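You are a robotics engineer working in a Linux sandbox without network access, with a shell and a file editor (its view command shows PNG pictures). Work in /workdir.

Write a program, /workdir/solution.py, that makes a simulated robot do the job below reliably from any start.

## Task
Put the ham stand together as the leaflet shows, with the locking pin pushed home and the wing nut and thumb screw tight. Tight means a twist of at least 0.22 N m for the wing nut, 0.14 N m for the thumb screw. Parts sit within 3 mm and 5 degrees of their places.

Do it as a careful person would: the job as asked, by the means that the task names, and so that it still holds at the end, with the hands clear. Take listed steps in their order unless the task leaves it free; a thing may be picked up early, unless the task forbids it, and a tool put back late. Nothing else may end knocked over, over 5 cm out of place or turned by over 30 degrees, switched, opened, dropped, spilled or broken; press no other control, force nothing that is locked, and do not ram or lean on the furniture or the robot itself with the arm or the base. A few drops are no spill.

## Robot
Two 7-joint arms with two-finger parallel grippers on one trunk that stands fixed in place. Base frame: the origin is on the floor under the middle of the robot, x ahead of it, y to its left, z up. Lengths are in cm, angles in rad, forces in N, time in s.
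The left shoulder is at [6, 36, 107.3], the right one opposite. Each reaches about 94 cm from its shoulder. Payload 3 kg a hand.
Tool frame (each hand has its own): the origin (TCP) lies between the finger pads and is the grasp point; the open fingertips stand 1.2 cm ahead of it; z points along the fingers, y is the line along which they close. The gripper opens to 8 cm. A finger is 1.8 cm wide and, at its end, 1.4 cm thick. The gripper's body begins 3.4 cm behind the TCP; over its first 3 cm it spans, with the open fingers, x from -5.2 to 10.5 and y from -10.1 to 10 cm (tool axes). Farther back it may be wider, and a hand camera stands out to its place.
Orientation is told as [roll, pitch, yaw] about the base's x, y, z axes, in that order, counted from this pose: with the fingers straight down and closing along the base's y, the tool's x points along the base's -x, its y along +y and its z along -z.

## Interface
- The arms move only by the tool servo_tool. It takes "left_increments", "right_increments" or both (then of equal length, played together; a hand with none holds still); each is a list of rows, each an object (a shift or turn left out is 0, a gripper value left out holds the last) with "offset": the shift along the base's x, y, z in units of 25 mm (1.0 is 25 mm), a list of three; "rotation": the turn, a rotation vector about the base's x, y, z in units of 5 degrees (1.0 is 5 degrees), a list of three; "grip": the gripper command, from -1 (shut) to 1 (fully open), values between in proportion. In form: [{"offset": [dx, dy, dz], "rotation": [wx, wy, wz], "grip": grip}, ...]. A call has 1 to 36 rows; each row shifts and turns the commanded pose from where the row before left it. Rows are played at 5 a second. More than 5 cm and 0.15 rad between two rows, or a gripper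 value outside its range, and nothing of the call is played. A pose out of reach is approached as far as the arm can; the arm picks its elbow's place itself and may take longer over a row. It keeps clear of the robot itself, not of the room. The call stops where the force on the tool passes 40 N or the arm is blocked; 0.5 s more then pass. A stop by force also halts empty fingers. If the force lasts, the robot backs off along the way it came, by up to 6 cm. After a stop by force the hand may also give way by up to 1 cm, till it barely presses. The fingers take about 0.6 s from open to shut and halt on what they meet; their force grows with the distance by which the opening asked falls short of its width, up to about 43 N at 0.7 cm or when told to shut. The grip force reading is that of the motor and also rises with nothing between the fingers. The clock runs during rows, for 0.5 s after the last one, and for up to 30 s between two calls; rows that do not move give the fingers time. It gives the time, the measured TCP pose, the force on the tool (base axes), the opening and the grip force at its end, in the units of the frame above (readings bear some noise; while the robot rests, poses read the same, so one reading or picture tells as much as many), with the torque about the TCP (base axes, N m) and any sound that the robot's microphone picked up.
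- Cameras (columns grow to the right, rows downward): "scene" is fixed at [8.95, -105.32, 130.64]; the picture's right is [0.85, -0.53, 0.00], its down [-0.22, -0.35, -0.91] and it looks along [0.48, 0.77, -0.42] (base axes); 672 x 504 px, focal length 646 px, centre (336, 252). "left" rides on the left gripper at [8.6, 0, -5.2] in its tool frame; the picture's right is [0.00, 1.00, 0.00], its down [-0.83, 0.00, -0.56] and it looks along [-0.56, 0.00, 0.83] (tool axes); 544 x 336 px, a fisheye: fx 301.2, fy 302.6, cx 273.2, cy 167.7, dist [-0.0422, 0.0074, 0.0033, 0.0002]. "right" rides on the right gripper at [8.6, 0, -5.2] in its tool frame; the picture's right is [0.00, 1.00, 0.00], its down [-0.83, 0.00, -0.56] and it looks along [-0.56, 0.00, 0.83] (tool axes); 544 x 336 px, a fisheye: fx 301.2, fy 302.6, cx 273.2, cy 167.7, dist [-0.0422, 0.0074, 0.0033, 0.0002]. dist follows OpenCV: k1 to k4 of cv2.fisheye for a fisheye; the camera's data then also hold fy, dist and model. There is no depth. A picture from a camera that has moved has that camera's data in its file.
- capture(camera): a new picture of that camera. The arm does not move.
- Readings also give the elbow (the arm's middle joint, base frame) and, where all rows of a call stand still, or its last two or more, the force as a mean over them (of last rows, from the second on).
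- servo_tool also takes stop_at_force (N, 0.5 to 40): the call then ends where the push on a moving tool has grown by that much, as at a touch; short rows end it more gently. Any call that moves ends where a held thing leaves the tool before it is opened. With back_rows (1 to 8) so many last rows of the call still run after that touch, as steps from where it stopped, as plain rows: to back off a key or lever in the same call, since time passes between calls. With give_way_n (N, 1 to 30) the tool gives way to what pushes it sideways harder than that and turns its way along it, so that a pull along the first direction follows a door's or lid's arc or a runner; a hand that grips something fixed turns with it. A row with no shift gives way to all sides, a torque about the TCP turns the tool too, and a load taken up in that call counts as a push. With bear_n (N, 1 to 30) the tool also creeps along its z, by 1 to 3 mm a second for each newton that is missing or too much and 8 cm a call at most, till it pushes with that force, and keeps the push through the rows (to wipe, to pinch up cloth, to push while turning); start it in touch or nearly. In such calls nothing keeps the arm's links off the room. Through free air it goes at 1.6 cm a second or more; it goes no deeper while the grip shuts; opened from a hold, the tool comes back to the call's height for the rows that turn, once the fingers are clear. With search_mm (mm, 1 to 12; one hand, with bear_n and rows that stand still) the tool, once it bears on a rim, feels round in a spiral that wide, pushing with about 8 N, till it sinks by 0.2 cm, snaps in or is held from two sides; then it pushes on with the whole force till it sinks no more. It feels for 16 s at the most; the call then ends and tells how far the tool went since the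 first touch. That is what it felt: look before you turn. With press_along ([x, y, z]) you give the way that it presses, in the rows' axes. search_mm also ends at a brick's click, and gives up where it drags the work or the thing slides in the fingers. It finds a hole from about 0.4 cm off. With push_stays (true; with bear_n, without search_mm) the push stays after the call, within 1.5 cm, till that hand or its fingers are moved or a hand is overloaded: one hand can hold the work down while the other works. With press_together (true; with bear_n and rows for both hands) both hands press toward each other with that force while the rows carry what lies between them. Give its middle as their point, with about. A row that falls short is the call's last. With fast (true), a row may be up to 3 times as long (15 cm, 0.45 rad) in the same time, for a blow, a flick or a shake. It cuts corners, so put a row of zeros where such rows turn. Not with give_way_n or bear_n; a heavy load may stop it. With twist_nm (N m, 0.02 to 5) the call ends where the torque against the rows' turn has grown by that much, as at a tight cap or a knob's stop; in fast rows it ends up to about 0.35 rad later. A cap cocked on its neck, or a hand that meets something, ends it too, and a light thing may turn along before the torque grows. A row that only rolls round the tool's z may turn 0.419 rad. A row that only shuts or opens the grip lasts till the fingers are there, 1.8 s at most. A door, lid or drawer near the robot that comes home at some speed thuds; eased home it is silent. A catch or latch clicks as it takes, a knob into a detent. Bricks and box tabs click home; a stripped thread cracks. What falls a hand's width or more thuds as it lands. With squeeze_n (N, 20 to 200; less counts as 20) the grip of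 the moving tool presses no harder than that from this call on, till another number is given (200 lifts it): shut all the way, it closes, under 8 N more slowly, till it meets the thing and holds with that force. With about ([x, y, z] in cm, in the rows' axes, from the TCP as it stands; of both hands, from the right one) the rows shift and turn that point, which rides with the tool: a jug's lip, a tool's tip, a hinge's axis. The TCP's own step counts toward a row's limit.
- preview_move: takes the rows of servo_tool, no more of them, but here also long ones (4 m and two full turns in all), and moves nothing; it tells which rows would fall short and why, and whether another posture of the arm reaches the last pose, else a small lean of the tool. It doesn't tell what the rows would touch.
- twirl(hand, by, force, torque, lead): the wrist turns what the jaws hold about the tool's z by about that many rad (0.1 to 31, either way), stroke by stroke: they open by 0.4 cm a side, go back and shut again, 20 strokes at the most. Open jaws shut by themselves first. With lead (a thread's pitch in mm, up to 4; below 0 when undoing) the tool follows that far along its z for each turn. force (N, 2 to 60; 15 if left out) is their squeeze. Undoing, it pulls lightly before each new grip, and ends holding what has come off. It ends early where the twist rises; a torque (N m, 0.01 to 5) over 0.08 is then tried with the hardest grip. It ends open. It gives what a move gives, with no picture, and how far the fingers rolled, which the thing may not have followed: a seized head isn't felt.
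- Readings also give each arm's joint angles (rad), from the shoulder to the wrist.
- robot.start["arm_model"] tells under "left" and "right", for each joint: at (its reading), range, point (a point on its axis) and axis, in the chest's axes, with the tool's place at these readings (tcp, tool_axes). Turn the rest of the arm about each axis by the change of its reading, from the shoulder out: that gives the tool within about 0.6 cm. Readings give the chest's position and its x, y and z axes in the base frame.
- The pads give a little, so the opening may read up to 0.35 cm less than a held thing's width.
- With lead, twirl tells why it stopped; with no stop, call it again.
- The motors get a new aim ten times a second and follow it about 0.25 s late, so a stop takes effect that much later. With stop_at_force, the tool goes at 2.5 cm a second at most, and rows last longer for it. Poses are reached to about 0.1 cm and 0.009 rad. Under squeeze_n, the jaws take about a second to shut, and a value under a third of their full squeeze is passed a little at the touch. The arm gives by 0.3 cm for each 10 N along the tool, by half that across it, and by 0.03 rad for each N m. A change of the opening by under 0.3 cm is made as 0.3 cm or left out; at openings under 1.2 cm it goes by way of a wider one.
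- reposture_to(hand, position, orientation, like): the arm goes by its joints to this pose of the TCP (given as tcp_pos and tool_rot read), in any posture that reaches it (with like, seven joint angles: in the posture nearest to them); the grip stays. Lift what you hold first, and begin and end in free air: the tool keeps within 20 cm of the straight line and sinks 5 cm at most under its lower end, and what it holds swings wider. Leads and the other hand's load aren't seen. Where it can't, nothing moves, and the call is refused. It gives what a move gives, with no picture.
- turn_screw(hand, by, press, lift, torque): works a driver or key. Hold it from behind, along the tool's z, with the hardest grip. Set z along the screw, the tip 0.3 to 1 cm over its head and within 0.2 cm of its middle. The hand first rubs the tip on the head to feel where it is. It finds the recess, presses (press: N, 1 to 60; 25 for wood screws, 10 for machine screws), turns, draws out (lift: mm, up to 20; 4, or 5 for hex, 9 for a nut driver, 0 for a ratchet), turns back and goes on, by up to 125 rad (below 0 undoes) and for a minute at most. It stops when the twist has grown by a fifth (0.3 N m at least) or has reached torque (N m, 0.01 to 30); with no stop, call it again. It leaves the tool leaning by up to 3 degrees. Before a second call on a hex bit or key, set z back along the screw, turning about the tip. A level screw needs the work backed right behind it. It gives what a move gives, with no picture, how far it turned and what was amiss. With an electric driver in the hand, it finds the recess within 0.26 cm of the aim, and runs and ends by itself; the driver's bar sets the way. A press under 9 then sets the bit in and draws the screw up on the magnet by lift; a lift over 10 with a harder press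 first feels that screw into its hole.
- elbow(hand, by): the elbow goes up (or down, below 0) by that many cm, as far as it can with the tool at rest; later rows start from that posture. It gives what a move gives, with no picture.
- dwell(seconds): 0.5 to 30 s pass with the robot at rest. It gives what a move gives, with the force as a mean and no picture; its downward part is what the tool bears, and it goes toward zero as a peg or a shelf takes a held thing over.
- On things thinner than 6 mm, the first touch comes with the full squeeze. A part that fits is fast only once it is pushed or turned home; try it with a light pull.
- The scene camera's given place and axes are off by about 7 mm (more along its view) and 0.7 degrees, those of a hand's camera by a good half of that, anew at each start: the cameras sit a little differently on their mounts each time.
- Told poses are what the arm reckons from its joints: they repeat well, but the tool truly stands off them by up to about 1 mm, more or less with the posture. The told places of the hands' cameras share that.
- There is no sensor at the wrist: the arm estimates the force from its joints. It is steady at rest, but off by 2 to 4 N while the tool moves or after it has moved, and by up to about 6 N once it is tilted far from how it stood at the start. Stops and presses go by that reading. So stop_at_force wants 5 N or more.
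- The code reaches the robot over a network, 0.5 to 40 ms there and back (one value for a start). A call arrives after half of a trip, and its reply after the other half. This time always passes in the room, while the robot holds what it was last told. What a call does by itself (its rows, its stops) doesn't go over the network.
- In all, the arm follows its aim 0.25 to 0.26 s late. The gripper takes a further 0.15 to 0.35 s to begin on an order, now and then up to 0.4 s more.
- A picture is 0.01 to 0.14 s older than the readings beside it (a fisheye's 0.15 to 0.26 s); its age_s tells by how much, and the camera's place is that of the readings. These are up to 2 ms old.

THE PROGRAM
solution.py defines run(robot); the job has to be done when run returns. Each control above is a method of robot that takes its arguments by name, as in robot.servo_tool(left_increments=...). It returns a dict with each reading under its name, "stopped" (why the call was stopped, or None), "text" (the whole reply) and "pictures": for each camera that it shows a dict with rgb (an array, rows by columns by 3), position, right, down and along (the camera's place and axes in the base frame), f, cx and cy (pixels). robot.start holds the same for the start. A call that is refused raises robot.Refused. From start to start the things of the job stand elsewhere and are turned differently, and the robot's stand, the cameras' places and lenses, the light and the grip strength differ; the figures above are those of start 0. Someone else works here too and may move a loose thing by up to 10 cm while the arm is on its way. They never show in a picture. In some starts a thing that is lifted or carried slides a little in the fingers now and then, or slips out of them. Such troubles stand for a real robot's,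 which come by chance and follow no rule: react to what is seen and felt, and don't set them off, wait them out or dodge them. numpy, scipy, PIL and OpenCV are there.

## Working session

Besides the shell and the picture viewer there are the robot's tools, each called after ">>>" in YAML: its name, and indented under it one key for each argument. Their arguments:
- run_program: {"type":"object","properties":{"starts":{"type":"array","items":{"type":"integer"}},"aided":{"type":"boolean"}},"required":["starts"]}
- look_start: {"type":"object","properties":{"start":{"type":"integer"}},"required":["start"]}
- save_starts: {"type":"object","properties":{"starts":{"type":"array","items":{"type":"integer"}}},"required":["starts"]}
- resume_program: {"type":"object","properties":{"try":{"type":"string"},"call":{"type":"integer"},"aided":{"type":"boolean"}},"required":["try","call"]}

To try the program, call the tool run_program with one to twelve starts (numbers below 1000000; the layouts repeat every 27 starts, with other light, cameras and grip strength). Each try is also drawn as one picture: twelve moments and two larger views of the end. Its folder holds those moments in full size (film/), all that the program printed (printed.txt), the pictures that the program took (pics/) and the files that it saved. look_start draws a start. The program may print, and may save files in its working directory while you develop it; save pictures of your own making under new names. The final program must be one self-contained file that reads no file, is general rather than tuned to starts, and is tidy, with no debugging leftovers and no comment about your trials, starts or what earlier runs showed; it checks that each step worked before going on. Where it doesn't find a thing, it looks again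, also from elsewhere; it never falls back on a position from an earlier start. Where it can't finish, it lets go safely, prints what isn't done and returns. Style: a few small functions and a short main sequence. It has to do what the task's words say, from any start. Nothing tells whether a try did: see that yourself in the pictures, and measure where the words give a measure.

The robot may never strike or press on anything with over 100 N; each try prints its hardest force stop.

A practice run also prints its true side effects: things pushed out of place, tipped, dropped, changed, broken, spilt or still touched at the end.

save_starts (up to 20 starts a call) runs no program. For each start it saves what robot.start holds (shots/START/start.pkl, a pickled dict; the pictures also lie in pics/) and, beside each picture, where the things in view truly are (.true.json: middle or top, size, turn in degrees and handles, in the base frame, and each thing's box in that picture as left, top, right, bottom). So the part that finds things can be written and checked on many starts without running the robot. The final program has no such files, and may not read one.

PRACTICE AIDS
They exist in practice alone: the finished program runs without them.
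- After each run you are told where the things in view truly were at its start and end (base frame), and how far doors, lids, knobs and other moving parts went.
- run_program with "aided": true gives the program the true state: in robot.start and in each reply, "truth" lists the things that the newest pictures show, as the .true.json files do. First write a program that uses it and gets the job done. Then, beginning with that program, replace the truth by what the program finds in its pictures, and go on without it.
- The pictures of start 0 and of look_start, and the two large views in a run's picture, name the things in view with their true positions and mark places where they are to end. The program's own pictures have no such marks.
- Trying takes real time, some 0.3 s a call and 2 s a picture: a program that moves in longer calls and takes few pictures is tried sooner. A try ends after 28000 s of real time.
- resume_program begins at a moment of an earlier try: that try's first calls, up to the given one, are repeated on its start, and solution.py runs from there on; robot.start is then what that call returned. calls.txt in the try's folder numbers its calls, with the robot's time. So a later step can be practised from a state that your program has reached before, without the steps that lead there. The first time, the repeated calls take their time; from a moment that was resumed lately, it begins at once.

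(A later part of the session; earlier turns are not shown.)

```bash
cd /workdir; cat src/h_job.py
```

```text
# ---------------------------------------------------------------- the steps

PITCH, THREAD = .125, .8                            # how far the threads lead in a turn, and the screw's in all
BINDING, NUT_TWIST, SCREW_TWIST = .36, .42, .3      # N m
ASTRIDE, WRING = 5.4, 32                            # the opening round the wing nut, and the degrees of a last stroke
# Degrees by which the jaws lag behind the nut's wings, their width then and a cost: behind the wings, on their tips, on the hub.
PURCHASES = [(55, 1.5, 0), (42, 1.5, 0), (23, 3.7, 1), (16, 3.8, 2), (8, 3.9, 12), (80, 1.5, 25), (105, 1.5, 30)]
KEY = shift(-13.5, 0, 6.75)
FAR, NEAR = 76.5, -9.
STUD = [Grasp(shift(-.6, 0, 21.35 + abs(tilt) / 110) @ turn(Z, yaw) @ turn(Y, tilt) @ DOWN, .62, 3.5, abs(tilt) / 10)
        for yaw in range(0, 360, 30) for tilt in (-15, 0, 15)]
LEANS = [turn(Z, yaw) @ turn(Y, tilt) @ turn(Z, roll) @ DOWN for yaw in range(45, 121, 15) for tilt in (30, 45, 60) for roll in (0, 180)]
PROPS = np.array([shift(-13.5, 3.2 - carry(lean, box(-.9, .9, -1.4, 1.4, 0, 1.25))[:, 1].min(), 6) @ lean for lean in LEANS])


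def inspect(bench, arm, part, out=0., pushed=.05):
    """Checks by eye that a part is seated on its receiver, which may have been pushed so far; in doubt, from more sides."""
    views, receiver, nut = [View(arm)], bench.things[LEAFLET[part.name][1]], part.shape is NUT
    loose = spread((.12, .12, .2), (1, 1, 6)) if nut else spread(.15, np.degrees(.1 / part.shape.radius))
    while True:
        found, start = [], part.pose
        for part.pose in start @ turns(24)[:12 if nut else 1]:
            found.append((bench.measure({part: loose, receiver: on_top(pushed, 4 * pushed)}, views)[0], part.pose))
        score, part.pose = max(found, key=lambda guess: guess[0])
        if score > (SURE if nut else SEEN) and seated(bench, part, out):
            return
        if len(views) == 3:
            raise Trouble('the %s is not in its place' % part.name)
        views.append(bench.look(arm, part.middle, 14 + part.shape.radius, views))


def target_of(bench, part):
    """The stop at which a part is let go: its place, but the washer falls the last bit down its stud."""
    kind, goal = part.shape, place_of(bench, part)
    return Stop(goal @ shift(z=.35 * (kind is WASHER)), goal[:3, 2] * (kind.stroke + 1.2), 0, 2 * ROUND if kind is NUT else None)


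def offer(bench, part, hands=None):
    """Brings a part before its place; tells the arm and the place."""
    target = target_of(bench, part)
    arm = fetch(bench, part, target, hands or bench.arms)
    return arm, hover(bench, arm, target, bench.things[LEAFLET[part.name][1]], part.shape.stroke)


def stand_in(bench, part):
    """Stands a part in or on the part that takes it."""
    if not seated(bench, part):
        arm, goal = offer(bench, part)
        lower(arm, goal, part.shape.stroke)
        part.pose = goal @ shift(z=(inv(goal) @ place_of(bench, part))[2, 3])
        withdraw(bench, arm, part)
        inspect(bench, arm, part)


def base_path(bench):
    """Poses by which the base slides to the table's near edge if it stands far off, or with its socket by the leaflet."""
    base = bench.things['base'].pose
    board = flat(bench.first[0], base[2, 3])
    backward = base[:3, 0] @ board[:3, 0] < 0
    goal = board @ shift(38.4 if backward else 40, NEAR) @ turn(Z, 180 * backward)
    far, step = np.linalg.norm((base @ KEY)[:2, 3] - bench.arms[1].chain.points[0, :2]) > FAR, gap(base, goal)
    if 'upright' in bench.done or bench.slides > 1 or not (far or backward) or apart(base @ KEY, goal @ KEY)[0] < 1.3:
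        return []
    return [nudge(base, k * step) for k in np.linspace(0, 1, int(np.linalg.norm(step * (1, 1, 0, 0, 0, 20)) / .7) + 2)]


def slide_base(bench, path):
    """Slides the base along a path with the right fingers as a key in its socket; the left camera sees how it follows."""
    base, (watcher, arm) = bench.things['base'], bench.arms
    swept = [Thing('base', BASE, at) for at in path[1:]]
    for part in [bench.things[name] for name in bench.to_do()]:
        if clearance(carry(part.pose, part.shape.skin)[None], swept)[0] < .5 and clearance(carry(part.pose, part.shape.skin)[None], [base])[0] > .3:
            move_aside(bench, part, lambda ghost: clearance(carry(ghost.pose, ghost.shape.skin)[None], swept)[0] > 2)
    hold = key = min((KEY @ turn(Z, yaw) @ DOWN for yaw in (90, -90)), key=lambda key: arm.chain.solve(path @ key)[1].max())
    bench.park(arm)
    bench.travel(watcher, bench.first[0] @ shift(-2, -14, 34) @ DOWN)
    arm.grip(2)
    bench.travel(arm, shift(z=4) @ base.pose @ key)
    bench.check(arm, base, on_top())
    arm.move(shift(z=2) @ base.pose @ key, step=.5)
    try:
        if arm.move(base.pose @ key, step=.3, stop_at_force=8):
            raise Trouble('the fingers do not go into the socket')
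        for piece in np.array_split(np.array(path[1:] + path[-1:] * 8), len(path) // 8 + 2):
            stopped = arm.follow(between([arm.tool, *piece @ hold], .7))
            views, found = [View(watcher)], []
            for lag in range(-20, 21, 8):
                base.pose = flat(arm.tool @ inv(KEY @ turn(Z, lag) @ inv(KEY) @ key), base.pose[2, 3])
                found.append((bench.measure({base: on_top(.7, 3)}, views)[0], base.pose))
            score, base.pose = max(found, key=lambda guess: guess[0])
            if stopped or score < SEEN:
                raise Trouble('the base does not slide')
            hold = flat(inv(base.pose) @ arm.tool @ DOWN, KEY[2, 3]) @ DOWN
        arm.move(base.pose @ key, step=.3)
        bench.slides += 1
    finally:
        arm.move(shift(z=4) @ arm.tool, step=.7)


def cornered(bench, part):
    """Whether a small part lies so close before the board that the jaws can hardly take it, and the board can still give way."""
    board = bench.things['board'].pose
    x, y, _ = carry(inv(board), part.middle)
    if part.shape.radius > 3 or abs(x) > 21 or y > -12.5 or (inv(bench.first[0]) @ board)[1, 3] > 1:
        return False
    level(part)
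    return all(visit(arm, part.shape, Stop(part.pose, LIFT), part.shape.grasps, bench.obstacles(None, part))[0].min() > 7 for arm in bench.arms)


def shove_board(bench):
    """Pushes the board back a little with both open fingers on its front edge."""
    board = bench.things['board'].pose
    tools = np.array([board @ shift(x, -14, 1.65) @ turn(Z, yaw) @ DOWN for x in range(-4, 4) for yaw in (90, -90)])
    costs = [tool_costs(arm, tools, 8 - SLACK, LIFT, bench.obstacles()) + abs(carry(inv(board), tools[:, :3, 3])[:, 0] + 1) for arm in bench.arms]
    side, best = np.unravel_index(np.argmin(costs), np.shape(costs))
    arm, tool = bench.arms[side], tools[best]
    bench.park(bench.other(arm))
    arm.grip(8)
    bench.travel(arm, shift(*LIFT) @ tool)
    if not arm.move(tool, step=.5, stop_at_force=8):
        arm.move(shift(*2.8 * board[:3, 1]) @ tool, step=.1, stop_at_force=20)
    arm.move(shift(*LIFT - .3 * board[:3, 1]) @ arm.tool, step=.7)


def push_home(bench, arm, pin):
    """Pushes the held pin along its hole, ever harder; where it meets the rim, it tries again a little aside."""
    base, place = bench.things['base'], like_place(bench, pin)
    for aside in (Z / 4, -Z / 4, X / 4, -X / 4, Z / 2, 0 * Z):
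        for force in (10, 16, 22, 28):
            left = [np.inf, offset(bench, pin)[0]]
            while -.6 < left[-1] < left[-2] - .3:
                arm.bear(-place_of(bench, pin)[:3, 2], force, rows=6)
                left.append(offset(bench, pin)[0])
            if left[-1] < (.4 if len(left) > 3 else .05):
                return
        if offset(bench, pin)[0] < 4.5:
            return
        arm.settle(base.pose @ shift(*aside) @ place @ shift(z=PIN.stroke + .6) @ inv(arm.hold))
    arm.move(base.pose @ place @ shift(z=PIN.stroke + 1.5) @ inv(arm.hold), step=.3)
    raise Trouble('the pin does not go in')


def brace(bench, arm, keep_out):
    """Holds the stand against the pin's push: down by the upright's stud, or else with shut fingers behind the socket.

    Tells whether the hand presses down.
    """
    upright, things = bench.things['upright'], bench.obstacles(arm) + [keep_out]
    costs, _ = visit(arm, UPRIGHT, Stop(upright.pose, LIFT), STUD, things)
    if costs.min() < 30:
        seize(bench, arm, upright, STUD[costs.argmin()])
        arm.bear(-Z, 20, rows=10, push_stays=True)
        return True
    tools = bench.things['base'].pose @ PROPS
    costs = tool_costs(arm, shift(*.3 * upright.pose[:3, 1]) @ tools, -SLACK, LIFT / 2, things)
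    if np.isinf(costs.min()):
        raise Trouble('the %s hand has no room to hold the stand' % arm.side)
    arm.grip(0)
    bench.travel(arm, tools[costs.argmin()] @ shift(z=-BACK))
    arm.move(tools[costs.argmin()], step=.3, stop_at_force=7)
    return False


def lock(bench, pin):
    """Pushes the pin home with the hand on the socket's side while the other one holds the stand down."""
    if seated(bench, pin):
        return
    arm, helper = bench.arms[::1 if bench.things['base'].pose[1, 0] < 0 else -1]
    if seated(bench, pin, PIN.stroke - 1):
        level(pin)
        leg = plan([arm], PIN, Stop(pin.pose, Z / 10), Stop(place_of(bench, pin), Z / 10), [], bench.obstacles(None, pin), [arm])
        if not leg.arm:
            raise Trouble('there is no way to grasp the pin')
        take(bench, leg, pin)
    else:
        _, goal = offer(bench, pin, [arm])
        arm.move(goal @ shift(z=PIN.stroke - .3) @ inv(arm.hold), step=.2, stop_at_force=6)
    pressing = brace(bench, helper, arm.body(bench.things['base'].pose @ like_place(bench, pin) @ inv(arm.hold)))
    push_home(bench, arm, pin)
    withdraw(bench, arm, pin)
    if pressing:
        helper.bear(-Z, 2, rows=4)
    withdraw(bench, helper, bench.things['upright'])
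    inspect(bench, helper, pin, pushed=.25)


def turning_room(bench, part, reach, counts):
    """The arm that can best turn a part from above, its tool's pose on the seat as a stroke begins, and the stroke in degrees."""
    tools, options = np.array([shift(z=reach) @ turn(Z, -yaw) @ DOWN for yaw in range(0, 360, 10)]), []
    for arm in bench.arms:
        costs = tool_costs(arm, place_of(bench, part) @ tools, part.shape.grasps[0].width + .7, Z * part.shape.stroke, bench.obstacles(None, part))
        for first, count in itertools.product(range(len(tools)), counts):
            options.append((np.roll(costs, -first)[:count + 1].max() + 25 / count, arm, tools[first], 10 * count))
    cost, *best = min(options, key=lambda option: option[0])
    if np.isinf(cost):
        raise Trouble('no hand has room to turn the ' + part.name)
    return best


def straddle(bench, arm, part, first, width):
    """Brings the open jaws round a part that stands on its thread."""
    def tool():
        return place_of(bench, part) @ shift(z=max(0, offset(bench, part)[0])) @ first

    receiver = bench.things[LEAFLET[part.name][1]]
    bench.park(bench.other(arm))
    arm.grip(width)
    bench.travel(arm, tool() @ shift(z=-3))
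    bench.check(arm, receiver, in_place(receiver))
    bench.approach(arm, tool(), step=.7)
    return tool


def wring(arm, torque):
    """Shuts the jaws and turns on in small steps; tells whether the twist has got up to a torque."""
    idle, twists = arm.twist(4), [0]
    arm.grip(0, squeeze_n=200)
    while len(twists) * 4 <= WRING and min(twists[-2:]) < torque:
        if arm.play([row_for(np.eye(4), turn(Z, -4))])['stopped']:
            break
        twists.append(arm.twist(2) - idle)
    return min(twists[-2:]) >= torque


def run_down(bench, nut):
    """Turns the wing nut down its stud, stroke by stroke, till it binds or should have."""
    arm, first, arc = turning_room(bench, nut, 1.7, (4, 5, 6, 8, 10))
    tool, left, stopped = straddle(bench, arm, nut, first, ASTRIDE), offset(bench, nut)[0], None
    while left > -.2 and not stopped:
        stopped = arm.roll(arc, 20 if left > .3 else 7, [jaws(0)], squeeze_n=34, twist_nm=BINDING)
        turned = (heading(inv(tool()) @ arm.tool) + 30) % 360 - 30
        left -= PITCH * arc / 360
        nut.pose = place_of(bench, nut) @ shift(z=max(left, 0))
        arm.roll(-turned, 22, [jaws(ASTRIDE)], [row_for(arm.tool @ turn(Z, -turned), tool())])
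    withdraw(bench, arm, nut)
    inspect(bench, arm, nut, NUT.stroke - .2)


def tighten(bench, nut):
    """Takes the wing nut where the jaws have the best purchase on it, leaning away from the collar if need be, and wrings it."""
    place, things = place_of(bench, nut), bench.obstacles(None, nut)
    spin, options = heading(inv(place) @ nut.pose), []
    for arm, (lag, width, cost) in itertools.product(bench.arms, PURCHASES):
        tools = np.array([shift(z=2) @ turn(Y, -away) @ turn(X, aside) @ turn(Z, spin + side + lag) @ DOWN
                          for away in (0, 12, 24) for aside in (-24, -12, 0, 12, 24) for side in (90, -90)])
        costs = np.max([tool_costs(arm, place @ turn(Z, -yaw) @ tools, wide - SLACK, Z / 10, things)
                        for yaw, wide in ((0, ASTRIDE), (0, width), (WRING, width), (WRING, ASTRIDE))], 0)
        options += zip(costs + cost + 6 * np.arccos(-tools[:, 2, 2].clip(-1, 1)), itertools.repeat(arm), tools)
    cost, arm, first = min(options, key=lambda option: option[0])
    if np.isinf(cost):
        raise Trouble('no hand has room to tighten the wing nut')
    straddle(bench, arm, nut, first, ASTRIDE)
    tight = wring(arm, NUT_TWIST)
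    withdraw(bench, arm, nut)
    inspect(bench, arm, nut, 0 if tight else NUT.stroke - .2)
    return tight


def spin_on(bench, nut):
    """Sets the wing nut on the stud and turns it down till it is tight."""
    if not seated(bench, nut, NUT.stroke - .2):
        arm, goal = offer(bench, nut)
        arm.settle(goal @ shift(z=NUT.stroke + .2) @ inv(arm.hold))
        arm.bear(-Z, 5, rows=10)
        withdraw(bench, arm, nut)
        inspect(bench, arm, nut, NUT.stroke - .2)
    run_down(bench, nut)
    if not any(tighten(bench, nut) for _ in range(6)):
        raise Trouble('the wing nut does not get tight')


def drive_in(bench, screw):
    """Stands the thumb screw in the collar's boss and turns it down till it is tight."""
    def twirl():
        stopped = arm.note(arm.robot.twirl(hand=arm.side, by=31, force=20, torque=SCREW_TWIST, lead=10 * PITCH))['stopped']
        arm.roll(min(0, arm.wrist_room()[1] - WRING - 10), 20)
        return stopped

    if not seated(bench, screw, THREAD + .3):
        arm, goal = offer(bench, screw)
        lower(arm, goal @ shift(z=THREAD), SCREW.stroke - THREAD)
        withdraw(bench, arm, screw)
        inspect(bench, arm, screw, THREAD + .3)
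    arm, first, _ = turning_room(bench, screw, 3.6, (20,))
    straddle(bench, arm, screw, first @ turn(Z, 100), 4.2)
    if not any(twirl() and wring(arm, SCREW_TWIST) for _ in range(8)):
        raise Trouble('the thumb screw does not get tight')
    screw.pose = place_of(bench, screw)
    withdraw(bench, arm, screw)
    inspect(bench, arm, screw)


STEPS = {PIN: lock, NUT: spin_on, SCREW: drive_in}


# ---------------------------------------------------------------- the job

ATTEMPTS = 7


def shed(bench, arm):
    """Puts what a hand holds back where it was, or else down at a free stop, or else just down."""
    part, grasp = arm.held, arm.leg.grasp._replace(tool=inv(arm.hold))
    arm.leg = arm.leg._replace(grasp=grasp)
    stops = (stop for stop in [arm.leg.source] + stops_for(bench, part)
             if visit(arm, part.shape, stop, [grasp], bench.obstacles(arm))[0][0] < np.inf)
    for stop in itertools.islice(stops, 3):
        with contextlib.suppress(Trouble):
            put_down(bench, arm, stop)
        if not arm.held:
            return
    with contextlib.suppress(NoWay):
        bench.travel(arm, shift(*LIFT) @ arm.leg.source.pose @ inv(arm.hold))
    arm.move(shift(z=TABLE - carry(part.pose, part.shape.corners)[:, 2].min()) @ arm.tool, step=.3, stop_at_force=6)


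def let_go(bench):
    """After trouble: frees the hands and draws them back."""
    for arm in sorted(bench.arms, key=lambda arm: bool(arm.held)):
        with contextlib.suppress(Trouble, arm.robot.Refused):
            if arm.held and not seated(bench, arm.held, max(0, arm.held.shape.stroke - 1)):
                shed(bench, arm)
        arm.held = None
        if arm.tool[2, 3] < TABLE + 34:
            arm.grip(opening(arm.tool, arm.width, bench.known.values()))
            arm.move(arm.tool @ shift(z=-3.5), step=.7, stop_at_force=15)
    bench.park_both()


def install(bench, name):
    STEPS.get(LEAFLET[name][0], stand_in)(bench, bench.things[name])
    bench.done.append(name)
    for arm in bench.arms:
        arm.shunned.clear()


def work(bench, doubted):
    """Looks at everything and does what is left; tells whether nothing was."""
    take_stock(bench, doubted)
    left, path = bench.to_do(), base_path(bench)
    if path:
        return slide_base(bench, path)
    for name in left:
        if cornered(bench, bench.things[name]):
            return shove_board(bench)
        install(bench, name)
    return not left


def run(robot):
    bench, rounds, doubted = Bench(robot), collections.Counter(), None
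    while rounds[len(bench.done)] < ATTEMPTS:
        rounds[len(bench.done)] += 1
        try:
            if work(bench, doubted):
                break
            doubted = None
        except (Trouble, robot.Refused) as trouble:
            print('Trouble:', trouble)
            doubted = next(iter(bench.to_do()), None)
            let_go(bench)
    bench.park_both()
    print('Not done: ' + ', '.join(bench.to_do()) if bench.to_do() else 'The ham stand is together.')
```

```bash
cd /workdir; cat src/a_geo.py src/b_parts.py
```

```text
"""Puts the ham stand together as its leaflet shows.  Lengths in cm; a pose is a 4 x 4 matrix."""
import collections
import contextlib
import functools
import itertools

import cv2
import numpy as np
from scipy.sparse.csgraph import dijkstra
from scipy.spatial import ConvexHull
from scipy.spatial.transform import Rotation

X, Y, Z = np.eye(3)


# ---------------------------------------------------------------- poses

def pose(at=(0, 0, 0), axes=None):
    out = np.eye(4)
    out[:3, 3] = at
    if axes is not None:
        out[:3, :3] = axes
    return out


def shift(x=0., y=0., z=0.):
    return pose((x, y, z))


def turn(axis, degrees):
    return pose(axes=Rotation.from_rotvec(unit(axis) * np.radians(degrees)).as_matrix())


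@functools.cache
def turns(fold):
    """The turns about z after which a thing of so many folds looks alike."""
    return np.array([turn(Z, 360 * k / fold) for k in range(fold)])


def unit(v):
    return v / (np.linalg.norm(v, axis=-1, keepdims=True) + 1e-12)


def inv(p):
    return np.linalg.inv(p)


def carry(p, points):
    """Points given in the frame of a pose, or of each of many poses, in the outer frame."""
    at = p[..., :3, 3]
    return np.asarray(points) @ np.swapaxes(p[..., :3, :3], -1, -2) + (at if p.ndim == 2 else at[..., None, :])


def nudge(p, step):
    """The pose shifted by step[:3] and turned about its own origin by the rotation vector step[3:]."""
    return pose(p[:3, 3] + step[:3], Rotation.from_rotvec(step[3:]).as_matrix() @ p[:3, :3])


def gap(a, b):
    """The step that nudges pose a into pose b."""
    return np.r_[b[:3, 3] - a[:3, 3], Rotation.from_matrix(b[:3, :3] @ a[:3, :3].T).as_rotvec()]


def apart(a, b):
    """Distance in cm and angle in degrees between two poses."""
    step = gap(a, b)
    return np.linalg.norm(step[:3]), np.degrees(np.linalg.norm(step[3:]))


def heading(p):
    return np.degrees(np.arctan2(p[1, 0], p[0, 0]))


def flat(p, height):
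    """The pose made level, at a height."""
    return shift(*p[:2, 3], height) @ turn(Z, heading(p))


# ---------------------------------------------------------------- shapes

def box(x0, x1, y0, y1, z0, z1):
    return np.array(list(itertools.product((x0, x1), (y0, y1), (z0, z1))), float)


def lathe(*profile, at=np.eye(4), n=24):
    """A round body about z from (radius, height) pairs."""
    a = (np.arange(n) + .5) * 2 * np.pi / n
    return carry(at, np.vstack([np.c_[r * np.cos(a), r * np.sin(a), np.full(n, h)] for r, h in profile]))


def prism(axis, lo, hi, *outline):
    """An outline in the other two axes, drawn out along one axis."""
    return np.array([np.insert(np.array(p, float), axis, w) for p in outline for w in (lo, hi)])


def skin(corners, step):
    """Points spread over the surface of a convex body."""
    hull = ConvexHull(corners)
    points = [hull.points[hull.vertices]]
    for triangle in hull.points[hull.simplices]:
        n = int(np.ptp(triangle, axis=0).max() / step * 2) + 1
        points.append(np.array([(i, j, n - i - j) for i in range(n + 1) for j in range(n + 1 - i)]) @ triangle / n)
    points = np.vstack(points)
    return points[np.unique(np.floor(points / step), axis=0, return_index=True)[1]]


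class Convex:
    def __init__(self, points):
        self.hull = ConvexHull(points)
        self.planes = self.hull.equations[np.unique(self.hull.equations.round(4) + 0., axis=0, return_index=True)[1]]

    def depth(self, points):
        """How far points lie outside (above 0) or inside."""
        return (points @ self.planes[:, :3].T + self.planes[:, 3]).max(-1)

    def span(self, points, rays):
        """Where rays enter and leave."""
        out = points @ self.planes[:, :3].T + self.planes[:, 3]
        rate = rays @ self.planes[:, :3].T + 1e-9
        t = -out / rate
        return np.where(rate < 0, t, 0).max(1).clip(0), np.where(rate > 0, t, 1e9).min(1)

    def edges(self, step):
        """Rows of place, direction, the normals of both faces and the length that the row stands for."""
        hull = self.hull
        for face, (corners, others) in enumerate(zip(hull.simplices, hull.neighbors)):
            for k, other in enumerate(others):
                m, n = hull.equations[[face, other], :3]
                if face < other and m @ n < .9995:
                    a, b = hull.points[np.delete(corners, k)]
                    count = max(1, round(np.linalg.norm(b - a) / step))
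                    for t in (np.arange(count) + .5) / count:
                        yield np.r_[a + t * (b - a), unit(b - a), m, n, np.linalg.norm(b - a) / count]


class Solid:
    """Convex bodies less convex hollows."""

    def __init__(self, bodies, hollows=()):
        self.bodies, self.hollows = [Convex(b) for b in bodies], [Convex(h) for h in hollows]
        self.corners = np.vstack(bodies)
        self.low, self.high = self.corners.min(0), self.corners.max(0)
        self.middle = (self.low + self.high) / 2
        self.radius = np.linalg.norm(self.corners - self.middle, axis=1).max()

    def depth(self, points):
        depth = np.min([b.depth(points) for b in self.bodies], 0)
        return np.max([depth] + [-h.depth(points) for h in self.hollows], 0)

    def hides(self, points, eye):
        rays = unit(eye - points)
        start = points + .04 * rays
        hollows = [h.span(start, rays) for h in self.hollows]
        hidden = np.zeros(len(points), bool)
        for body in self.bodies:
            enter, leave = body.span(start, rays)
            for lo, hi in hollows * 2:
                enter = np.where((lo <= enter + .01) & (hi > enter), hi, enter)
            hidden |= (leave > enter + .02) & (enter < np.linalg.norm(eye - points, axis=1))
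        return hidden


class Shape(Solid):
    """A solid with the edges that a camera can see of it."""

    def __init__(self, bodies, hollows=(), step=.3):
        super().__init__(bodies, hollows)
        rows = np.array([row for c in self.bodies + self.hollows for row in c.edges(step)])
        at, way, m = rows[:, :3], rows[:, 3:6], rows[:, 6:9]
        ring = [at + .015 * (np.cos(a) * m + np.sin(a) * np.cross(way, m)) for a in np.arange(.05, 6.3, np.pi / 18)]
        filled = np.mean([self.depth(p) < 0 for p in ring], 0)
        sharp = abs(filled - .5) > .07
        keep = (filled > .02) & (filled < .98) & (sharp | ((m * rows[:, 9:12]).sum(1) > .85))
        self.rows, self.sharp = rows[keep], sharp[keep]

    def outline(self, eye):
        """The edge rows seen from a place in the shape's own frame."""
        toward = eye - self.rows[:, :3]
        rim = ((toward * self.rows[:, 6:9]).sum(1) > 0) != ((toward * self.rows[:, 9:12]).sum(1) > 0)
        rows = self.rows[self.sharp | rim]
        return rows[~self.hides(rows[:, :3], eye)]



# ---------------------------------------------------------------- the hand

HAND = [np.vstack([box(-1.9, 1.9, -10.2, 10.2, -3.5, -3.4), box(-3.1, 3.1, -10.2, 10.2, -10, -7.5)]),
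        box(-5.4, -3, -1.5, 1.5, -8.6, -4.8), box(7.3, 11, -1.5, 1.5, -8.4, -4.7),
        prism(1, -1.2, 1.2, (3, -10.3), (3, -8.3), (8, -6.3), (8, -8.3))]
FINGER = [box(-.9, .9, 0, 1.4, -.45, 1.25), prism(0, -1, 1, (.3, -.45), (1.4, -.45), (2.6, -2.2), (2.6, -3.4), (.8, -3.4))]
HAND_SKIN = np.vstack([skin(body, 1.2) for body in HAND])
FINGER_SKIN = np.vstack([skin(body, .5) for body in FINGER])


def fingers(width):
    return [turn(Z, side) @ shift(y=width / 2) for side in (0, 180)]


def hand_points(width):
    return np.vstack([HAND_SKIN] + [carry(finger, FINGER_SKIN) for finger in fingers(width)])


# ---------------------------------------------------------------- the parts

ROUND = 12
SLACK = .8


class Kind(Shape):
    """A part that goes home along its own -z by a stroke and looks alike after one of so many folds about z.

    A pinch is where the jaws can take it: a point, the line of closing, the width there and a cost;
    a low one may also be taken so far aside, with the pads' corners.  The fingers sink a little deeper into a shallow grasp.
    A rest is a turn after which it lies still on a level top; a small part may also lean in any way.
    The first so many rests are steady enough to put it down in.  A plain part shows nothing but its rim.
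    """

    def __init__(self, bodies, hollows=(), fold=1, stroke=0., pinches=(), rests=((X, 0),), steady=1, step=.2, plain=False):
        super().__init__(bodies, hollows, step)
        self.fold, self.stroke, self.steady = fold, stroke, steady
        self.sharp &= not plain
        self.skin = np.vstack([skin(body, .8) for body in bodies])
        self.grasps = [grasp for pinch in pinches for grasp in self.grasps_at(*pinch)]
        self.rests = self.leans = [self.lowered(turn(*rest)) for rest in rests]
        if self.radius < 4.8 and len(rests) > 1:
            self.leans = [self.lowered(turn(X, tilt) @ turn(Z, spin)) for tilt in range(0, 181, 20)
                          for spin in range(0, 360 // fold if tilt % 180 else 1, 30)]

    def grasps_at(self, at, across, width, cost, aside=0.):
        """Tool poses all round a pinch at which the hand stays clear of the rest of the part."""
        points, across = hand_points(width + SLACK), unit(np.array(across))
        places = [(aside, .95), (-aside, .95)] if aside else [(0, .4), (0, .7), (0, .95)][:3 - (0 < abs(across[1]) < .3)]
        for side, angle, (x, lead) in itertools.product((1, -1), range(0, 360, 15), places):
            ahead = turn(across, angle)[:3, :3] @ unit(np.cross(across, np.cross(across, Y if across[2] > .8 else Z)))
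            tool = pose(at, np.c_[np.cross(side * across, ahead), side * across, ahead]) @ shift(x, 0, -lead)
            if (self.fold % 2 or across[2] or side > 0) and self.depth(carry(tool, points)).min() > .1:
                back = max(3.5, 2.5 - carry(inv(tool), self.skin)[abs(carry(inv(tool), self.skin)[:, 0]) < 2.2, 2].min())
                yield Grasp(tool, width, back, cost + 2 * lead ** 2, .2 * (lead > .9 and self.radius < 3))

    def lowered(self, at):
        """The part so turned, on a level top, with its middle over the origin."""
        return shift(*-carry(at, self.middle)[:2], -carry(at, self.corners)[:, 2].min()) @ at

    def headings(self, rests, degrees):
        """The rests, turned in steps to every heading that looks different."""
        poses = []
        for rest in rests:
            arc = 360 / self.fold if abs(rest[2, 2]) > .99 else 360
            count = 1 if arc == 360 / ROUND else int(np.ceil(arc / degrees))
            poses += [turn(Z, yaw) @ rest for yaw in np.arange(count) * arc / count]
        return poses


Grasp = collections.namedtuple('Grasp', 'tool width back cost sink skew', defaults=(0, 0))
RING = shift(3.05, 0, 3.72) @ turn(Y, 90)
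WING = np.array([(.7, .25), (1.6, .47), (1.96, 1.38), (1.84, 2.28), (1.33, 2.28), (.7, 1.24)])


def tray(x, y, r, z):
    """A flat rectangle with rounded corners."""
    return np.vstack([lathe((r, z), at=shift(a * (x - r), b * (y - r)), n=16) for a in (1, -1) for b in (1, -1)])


BLOCK = Kind([prism(0, -3, 3, (-1.18, 0), (1.41, 0), (1.41, 1.2), (-.38, 4.53), (-1.18, 4.53)), box(-2.48, 2.48, -.69, .69, -1.55, 0)],
             stroke=1.65, pinches=[((0, -.6, 3.7), X, 6, .3), ((0, -.4, 3), X, 6, 0), ((0, -.1, 1.8), X, 6, 0), ((0, .115, .5), Y, 2.6, 1.5)],
             rests=[(X, 0), (X, 90), (X, -118.2), (Y, 90), (Y, -90)], steady=5)
SPIKE = Kind([lathe((.54, 0), (.54, 1.6)), lathe((1.19, 1.6), (1.19, 2.8), (.5, 3.1)), lathe((.5, 3.1), (.15, 4.6))],
             fold=ROUND, stroke=1.6, pinches=[((0, 0, 2.55), Y, 2.36, 0)], rests=[(X, 0), (X, 68)], step=.15)
DISH = Kind([np.vstack([tray(5.48, 3.48, .75, 2), tray(5.35, 3.35, .65, 0)])], [np.vstack([tray(5.38, 3.38, .7, 2), tray(5.08, 3.05, .45, .12)])],
            fold=2, stroke=.5, pinches=[((0, 0, 1.3), Y, 7, 0), ((3, 0, 1.3), Y, 7, .5), ((-3, 0, 1.3), Y, 7, .5)], step=.3)
UPRIGHT = Kind([box(-2.5, 2.5, -1.5, 1.5, 0, 20), prism(1, -1.5, 1.5, (2.5, 14.07), (7.2, 18.67), (7.2, 20), (2.5, 20)),
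                lathe((.31, 20), (.31, 22.13), at=shift(-.6)), lathe((.2, 20), (.2, 20.95), at=shift(2))],
               [lathe((.52, -1.5), (.52, 1.5), at=shift(z=4.2) @ turn(X, 90))], stroke=6, step=.3,
               pinches=[((x, 0, z), Y, 3, 0) for x, z in ((1, 18.8), (-1, 18.8), (4, 18.8), (-1, 15), (-1, 11))]
               + [((0, 0, z), X, 5, 0) for z in (12.5, 9.5)] + [((0, 0, z), X, 5, 1) for z in (6, 2.5)],
               rests=[(X, 0), (X, 90), (X, -90), (Y, -90)], steady=3)
UPRIGHT.grasps += [Grasp(grasp.tool @ turn(X, skew), 3.1, grasp.back, grasp.cost + 5, 0, skew)
                   for grasp in UPRIGHT.grasps if grasp.tool[2, 2] < -.99 for skew in (-7, 7)]
PIN = Kind([lathe((.3, 0), (.435, .43), (.435, 5.47)), lathe((.8, 5.47), (.99, 6.3), (.99, 9.27), (.69, 9.7))],
           fold=ROUND, stroke=5.5, pinches=[((0, 0, 6.8), Y, 1.96, 0), ((0, 0, 8.7), Y, 1.96, 1)], rests=[(X, 90)], plain=True)
COLLAR = Kind([box(-4.75, 4.75, -1.5, 1.5, 0, .4), lathe((3.31, -1.1), (3.31, 1.1), at=RING, n=48), lathe((.96, 6.8), (.96, 7.9), at=shift(3.05))],
              [lathe((.455, 0), (.455, .4), at=shift(-2.95)), lathe((.35, 0), (.35, .4), at=shift(-.35)),
               lathe((3, -1.1), (3, 1.1), at=RING, n=48), lathe((.43, 6.3), (.43, 7.9), at=shift(3.05))],
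              stroke=2.13, pinches=[((3.05, 0, 6.7), X, 2.2, 0), ((3.05, 3.1, 3.72), X, 2.2, .5), ((3.05, -3.1, 3.72), X, 2.2, .5)],
              rests=[(X, 0), (X, 56.4), (X, -56.4), (Y, -132), (Y, 95)])
WASHER = Kind([lathe((1.225, 0), (1.225, .4))], [lathe((.45, 0), (.45, .4))],
              fold=ROUND, stroke=1.73, pinches=[((0, 0, .1), Y, 2.45, 0), ((0, 0, .4), Y, 2.45, 4)], step=.15)
NUT = Kind([lathe((.91, 0), (.755, 1.22))] + [prism(1, -.17, .17, *WING * (side, 1)) for side in (1, -1)], [lathe((.43, 0), (.43, 1.22))],
           fold=2, stroke=1.33, rests=[(X, 118.9), (X, 0), (X, 97)], steady=3, step=.12,
           pinches=[((0, 0, 1.6), X, 3.94, 0), ((0, 0, 1.35), X, 3.94, .1), ((0, 0, 1.38), X, 3.94, .5, .5),
                    ((0, 0, 1.4), (1, .2, 0), 3.92, 2), ((0, 0, 1.4), (1, -.2, 0), 3.92, 2),
                    ((0, -.47, .84), (0, .483, .875), 1.9, 2), ((0, 0, .8), Z, 1.62, 2), ((.35, 0, 1), Z, 1.85, 4)])
SCREW = Kind([lathe((.37, 0), (.37, 2.42)), lathe((.79, 2.42), (.79, 2.98)), lathe((1.49, 2.98), (1.49, 4.18))],
             fold=ROUND, stroke=2.4, pinches=[((0, 0, 3.55), Y, 2.9, 0), ((0, 0, 1.3), Y, .72, 5)], rests=[(X, 68.6), (X, 180), (X, 96)], steady=2, step=.15, plain=True)

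BASE = Shape([box(-20, 20, -7.49, 7.49, 0, 2.8), box(-17.2, -9.8, -3.125, 3.125, 2.8, 7)],
             [box(-16.17, -10.83, -1.56, 1.56, 1, 7), box(-5.63, 5.63, -3.64, 3.64, 2.32, 2.8),
              lathe((.54, -3.125), (.54, 3.125), at=shift(-13.5, 0, 5.2) @ turn(X, 90)), lathe((.65, .8), (.65, 2.8), at=shift(12.5))]
             + [box(9.94, 15.06, y - .76, y + .76, 1.1, 2.8) for y in (-4.7, 4.7)], step=.5)
BOARD = Shape([box(-17.5, 17.5, -12.5, 12.5, 0, 1.4), box(-16.1, -8.7, 5.85, 11.15, 1.4, 3.4),
               box(13.35, 15.65, 1.85, 4.15, 1.4, 2.2), box(13.35, 15.65, -4.65, -2.35, 1.4, 2.6),
               box(9.7, 10.45, -9.85, -6.15, 1.4, 2.2), box(11.15, 11.9, -9.85, -6.15, 1.4, 2.2),
               box(3.55, 6.45, -9.95, -9.15, 1.4, 3.2), box(4.35, 5.65, -3.25, -2.35, 1.4, 3.2)],
              [box(-14.98, -9.82, 6.92, 10.08, 1.4, 3.4)]
              + [box(x - 2.53, x + 2.53, 9.15, 10.65, .5, 1.4) for x in (4.5, 12.5)], step=.5)

# Where the board's holders keep their parts.
HOLDERS = {
    'first block': shift(12.5, 9.8, 2.1), 'second block': shift(4.5, 9.8, 2.1), 'spike': shift(14.5, 3, .6),
    'upright': shift(-12.4, 8.5, 1.35), 'pin': shift(5, -1.05, 3.2) @ turn(X, 90), 'washer': shift(10.8, -8, 2.2),
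    'thumb screw': shift(14.5, -3.5, .4),
}

# Name: kind, the part that takes it, and its place in that part's frame; in the leaflet's order.
LEAFLET = {
    'first block': (BLOCK, 'base', shift(12.5, -4.7, 2.83)),
    'second block': (BLOCK, 'base', shift(12.5, 4.7, 2.83) @ turn(Z, 180)),
    'spike': (SPIKE, 'base', shift(12.5, 0, 1.2)),
    'dish': (DISH, 'base', shift(0, 0, 2.32)),
    'upright': (UPRIGHT, 'base', shift(-13.5, 0, 1)),
    'pin': (PIN, 'base', shift(-13.5, 2.33, 5.2) @ turn(X, 90)),
    'collar': (COLLAR, 'upright', shift(2.35, 0, 20)),
    'washer': (WASHER, 'upright', shift(-.6, 0, 20.4)),
    'wing nut': (NUT, 'upright', shift(-.6, 0, 20.8)),
    'thumb screw': (SCREW, 'collar', shift(3.05, 0, 5.5)),
}
```

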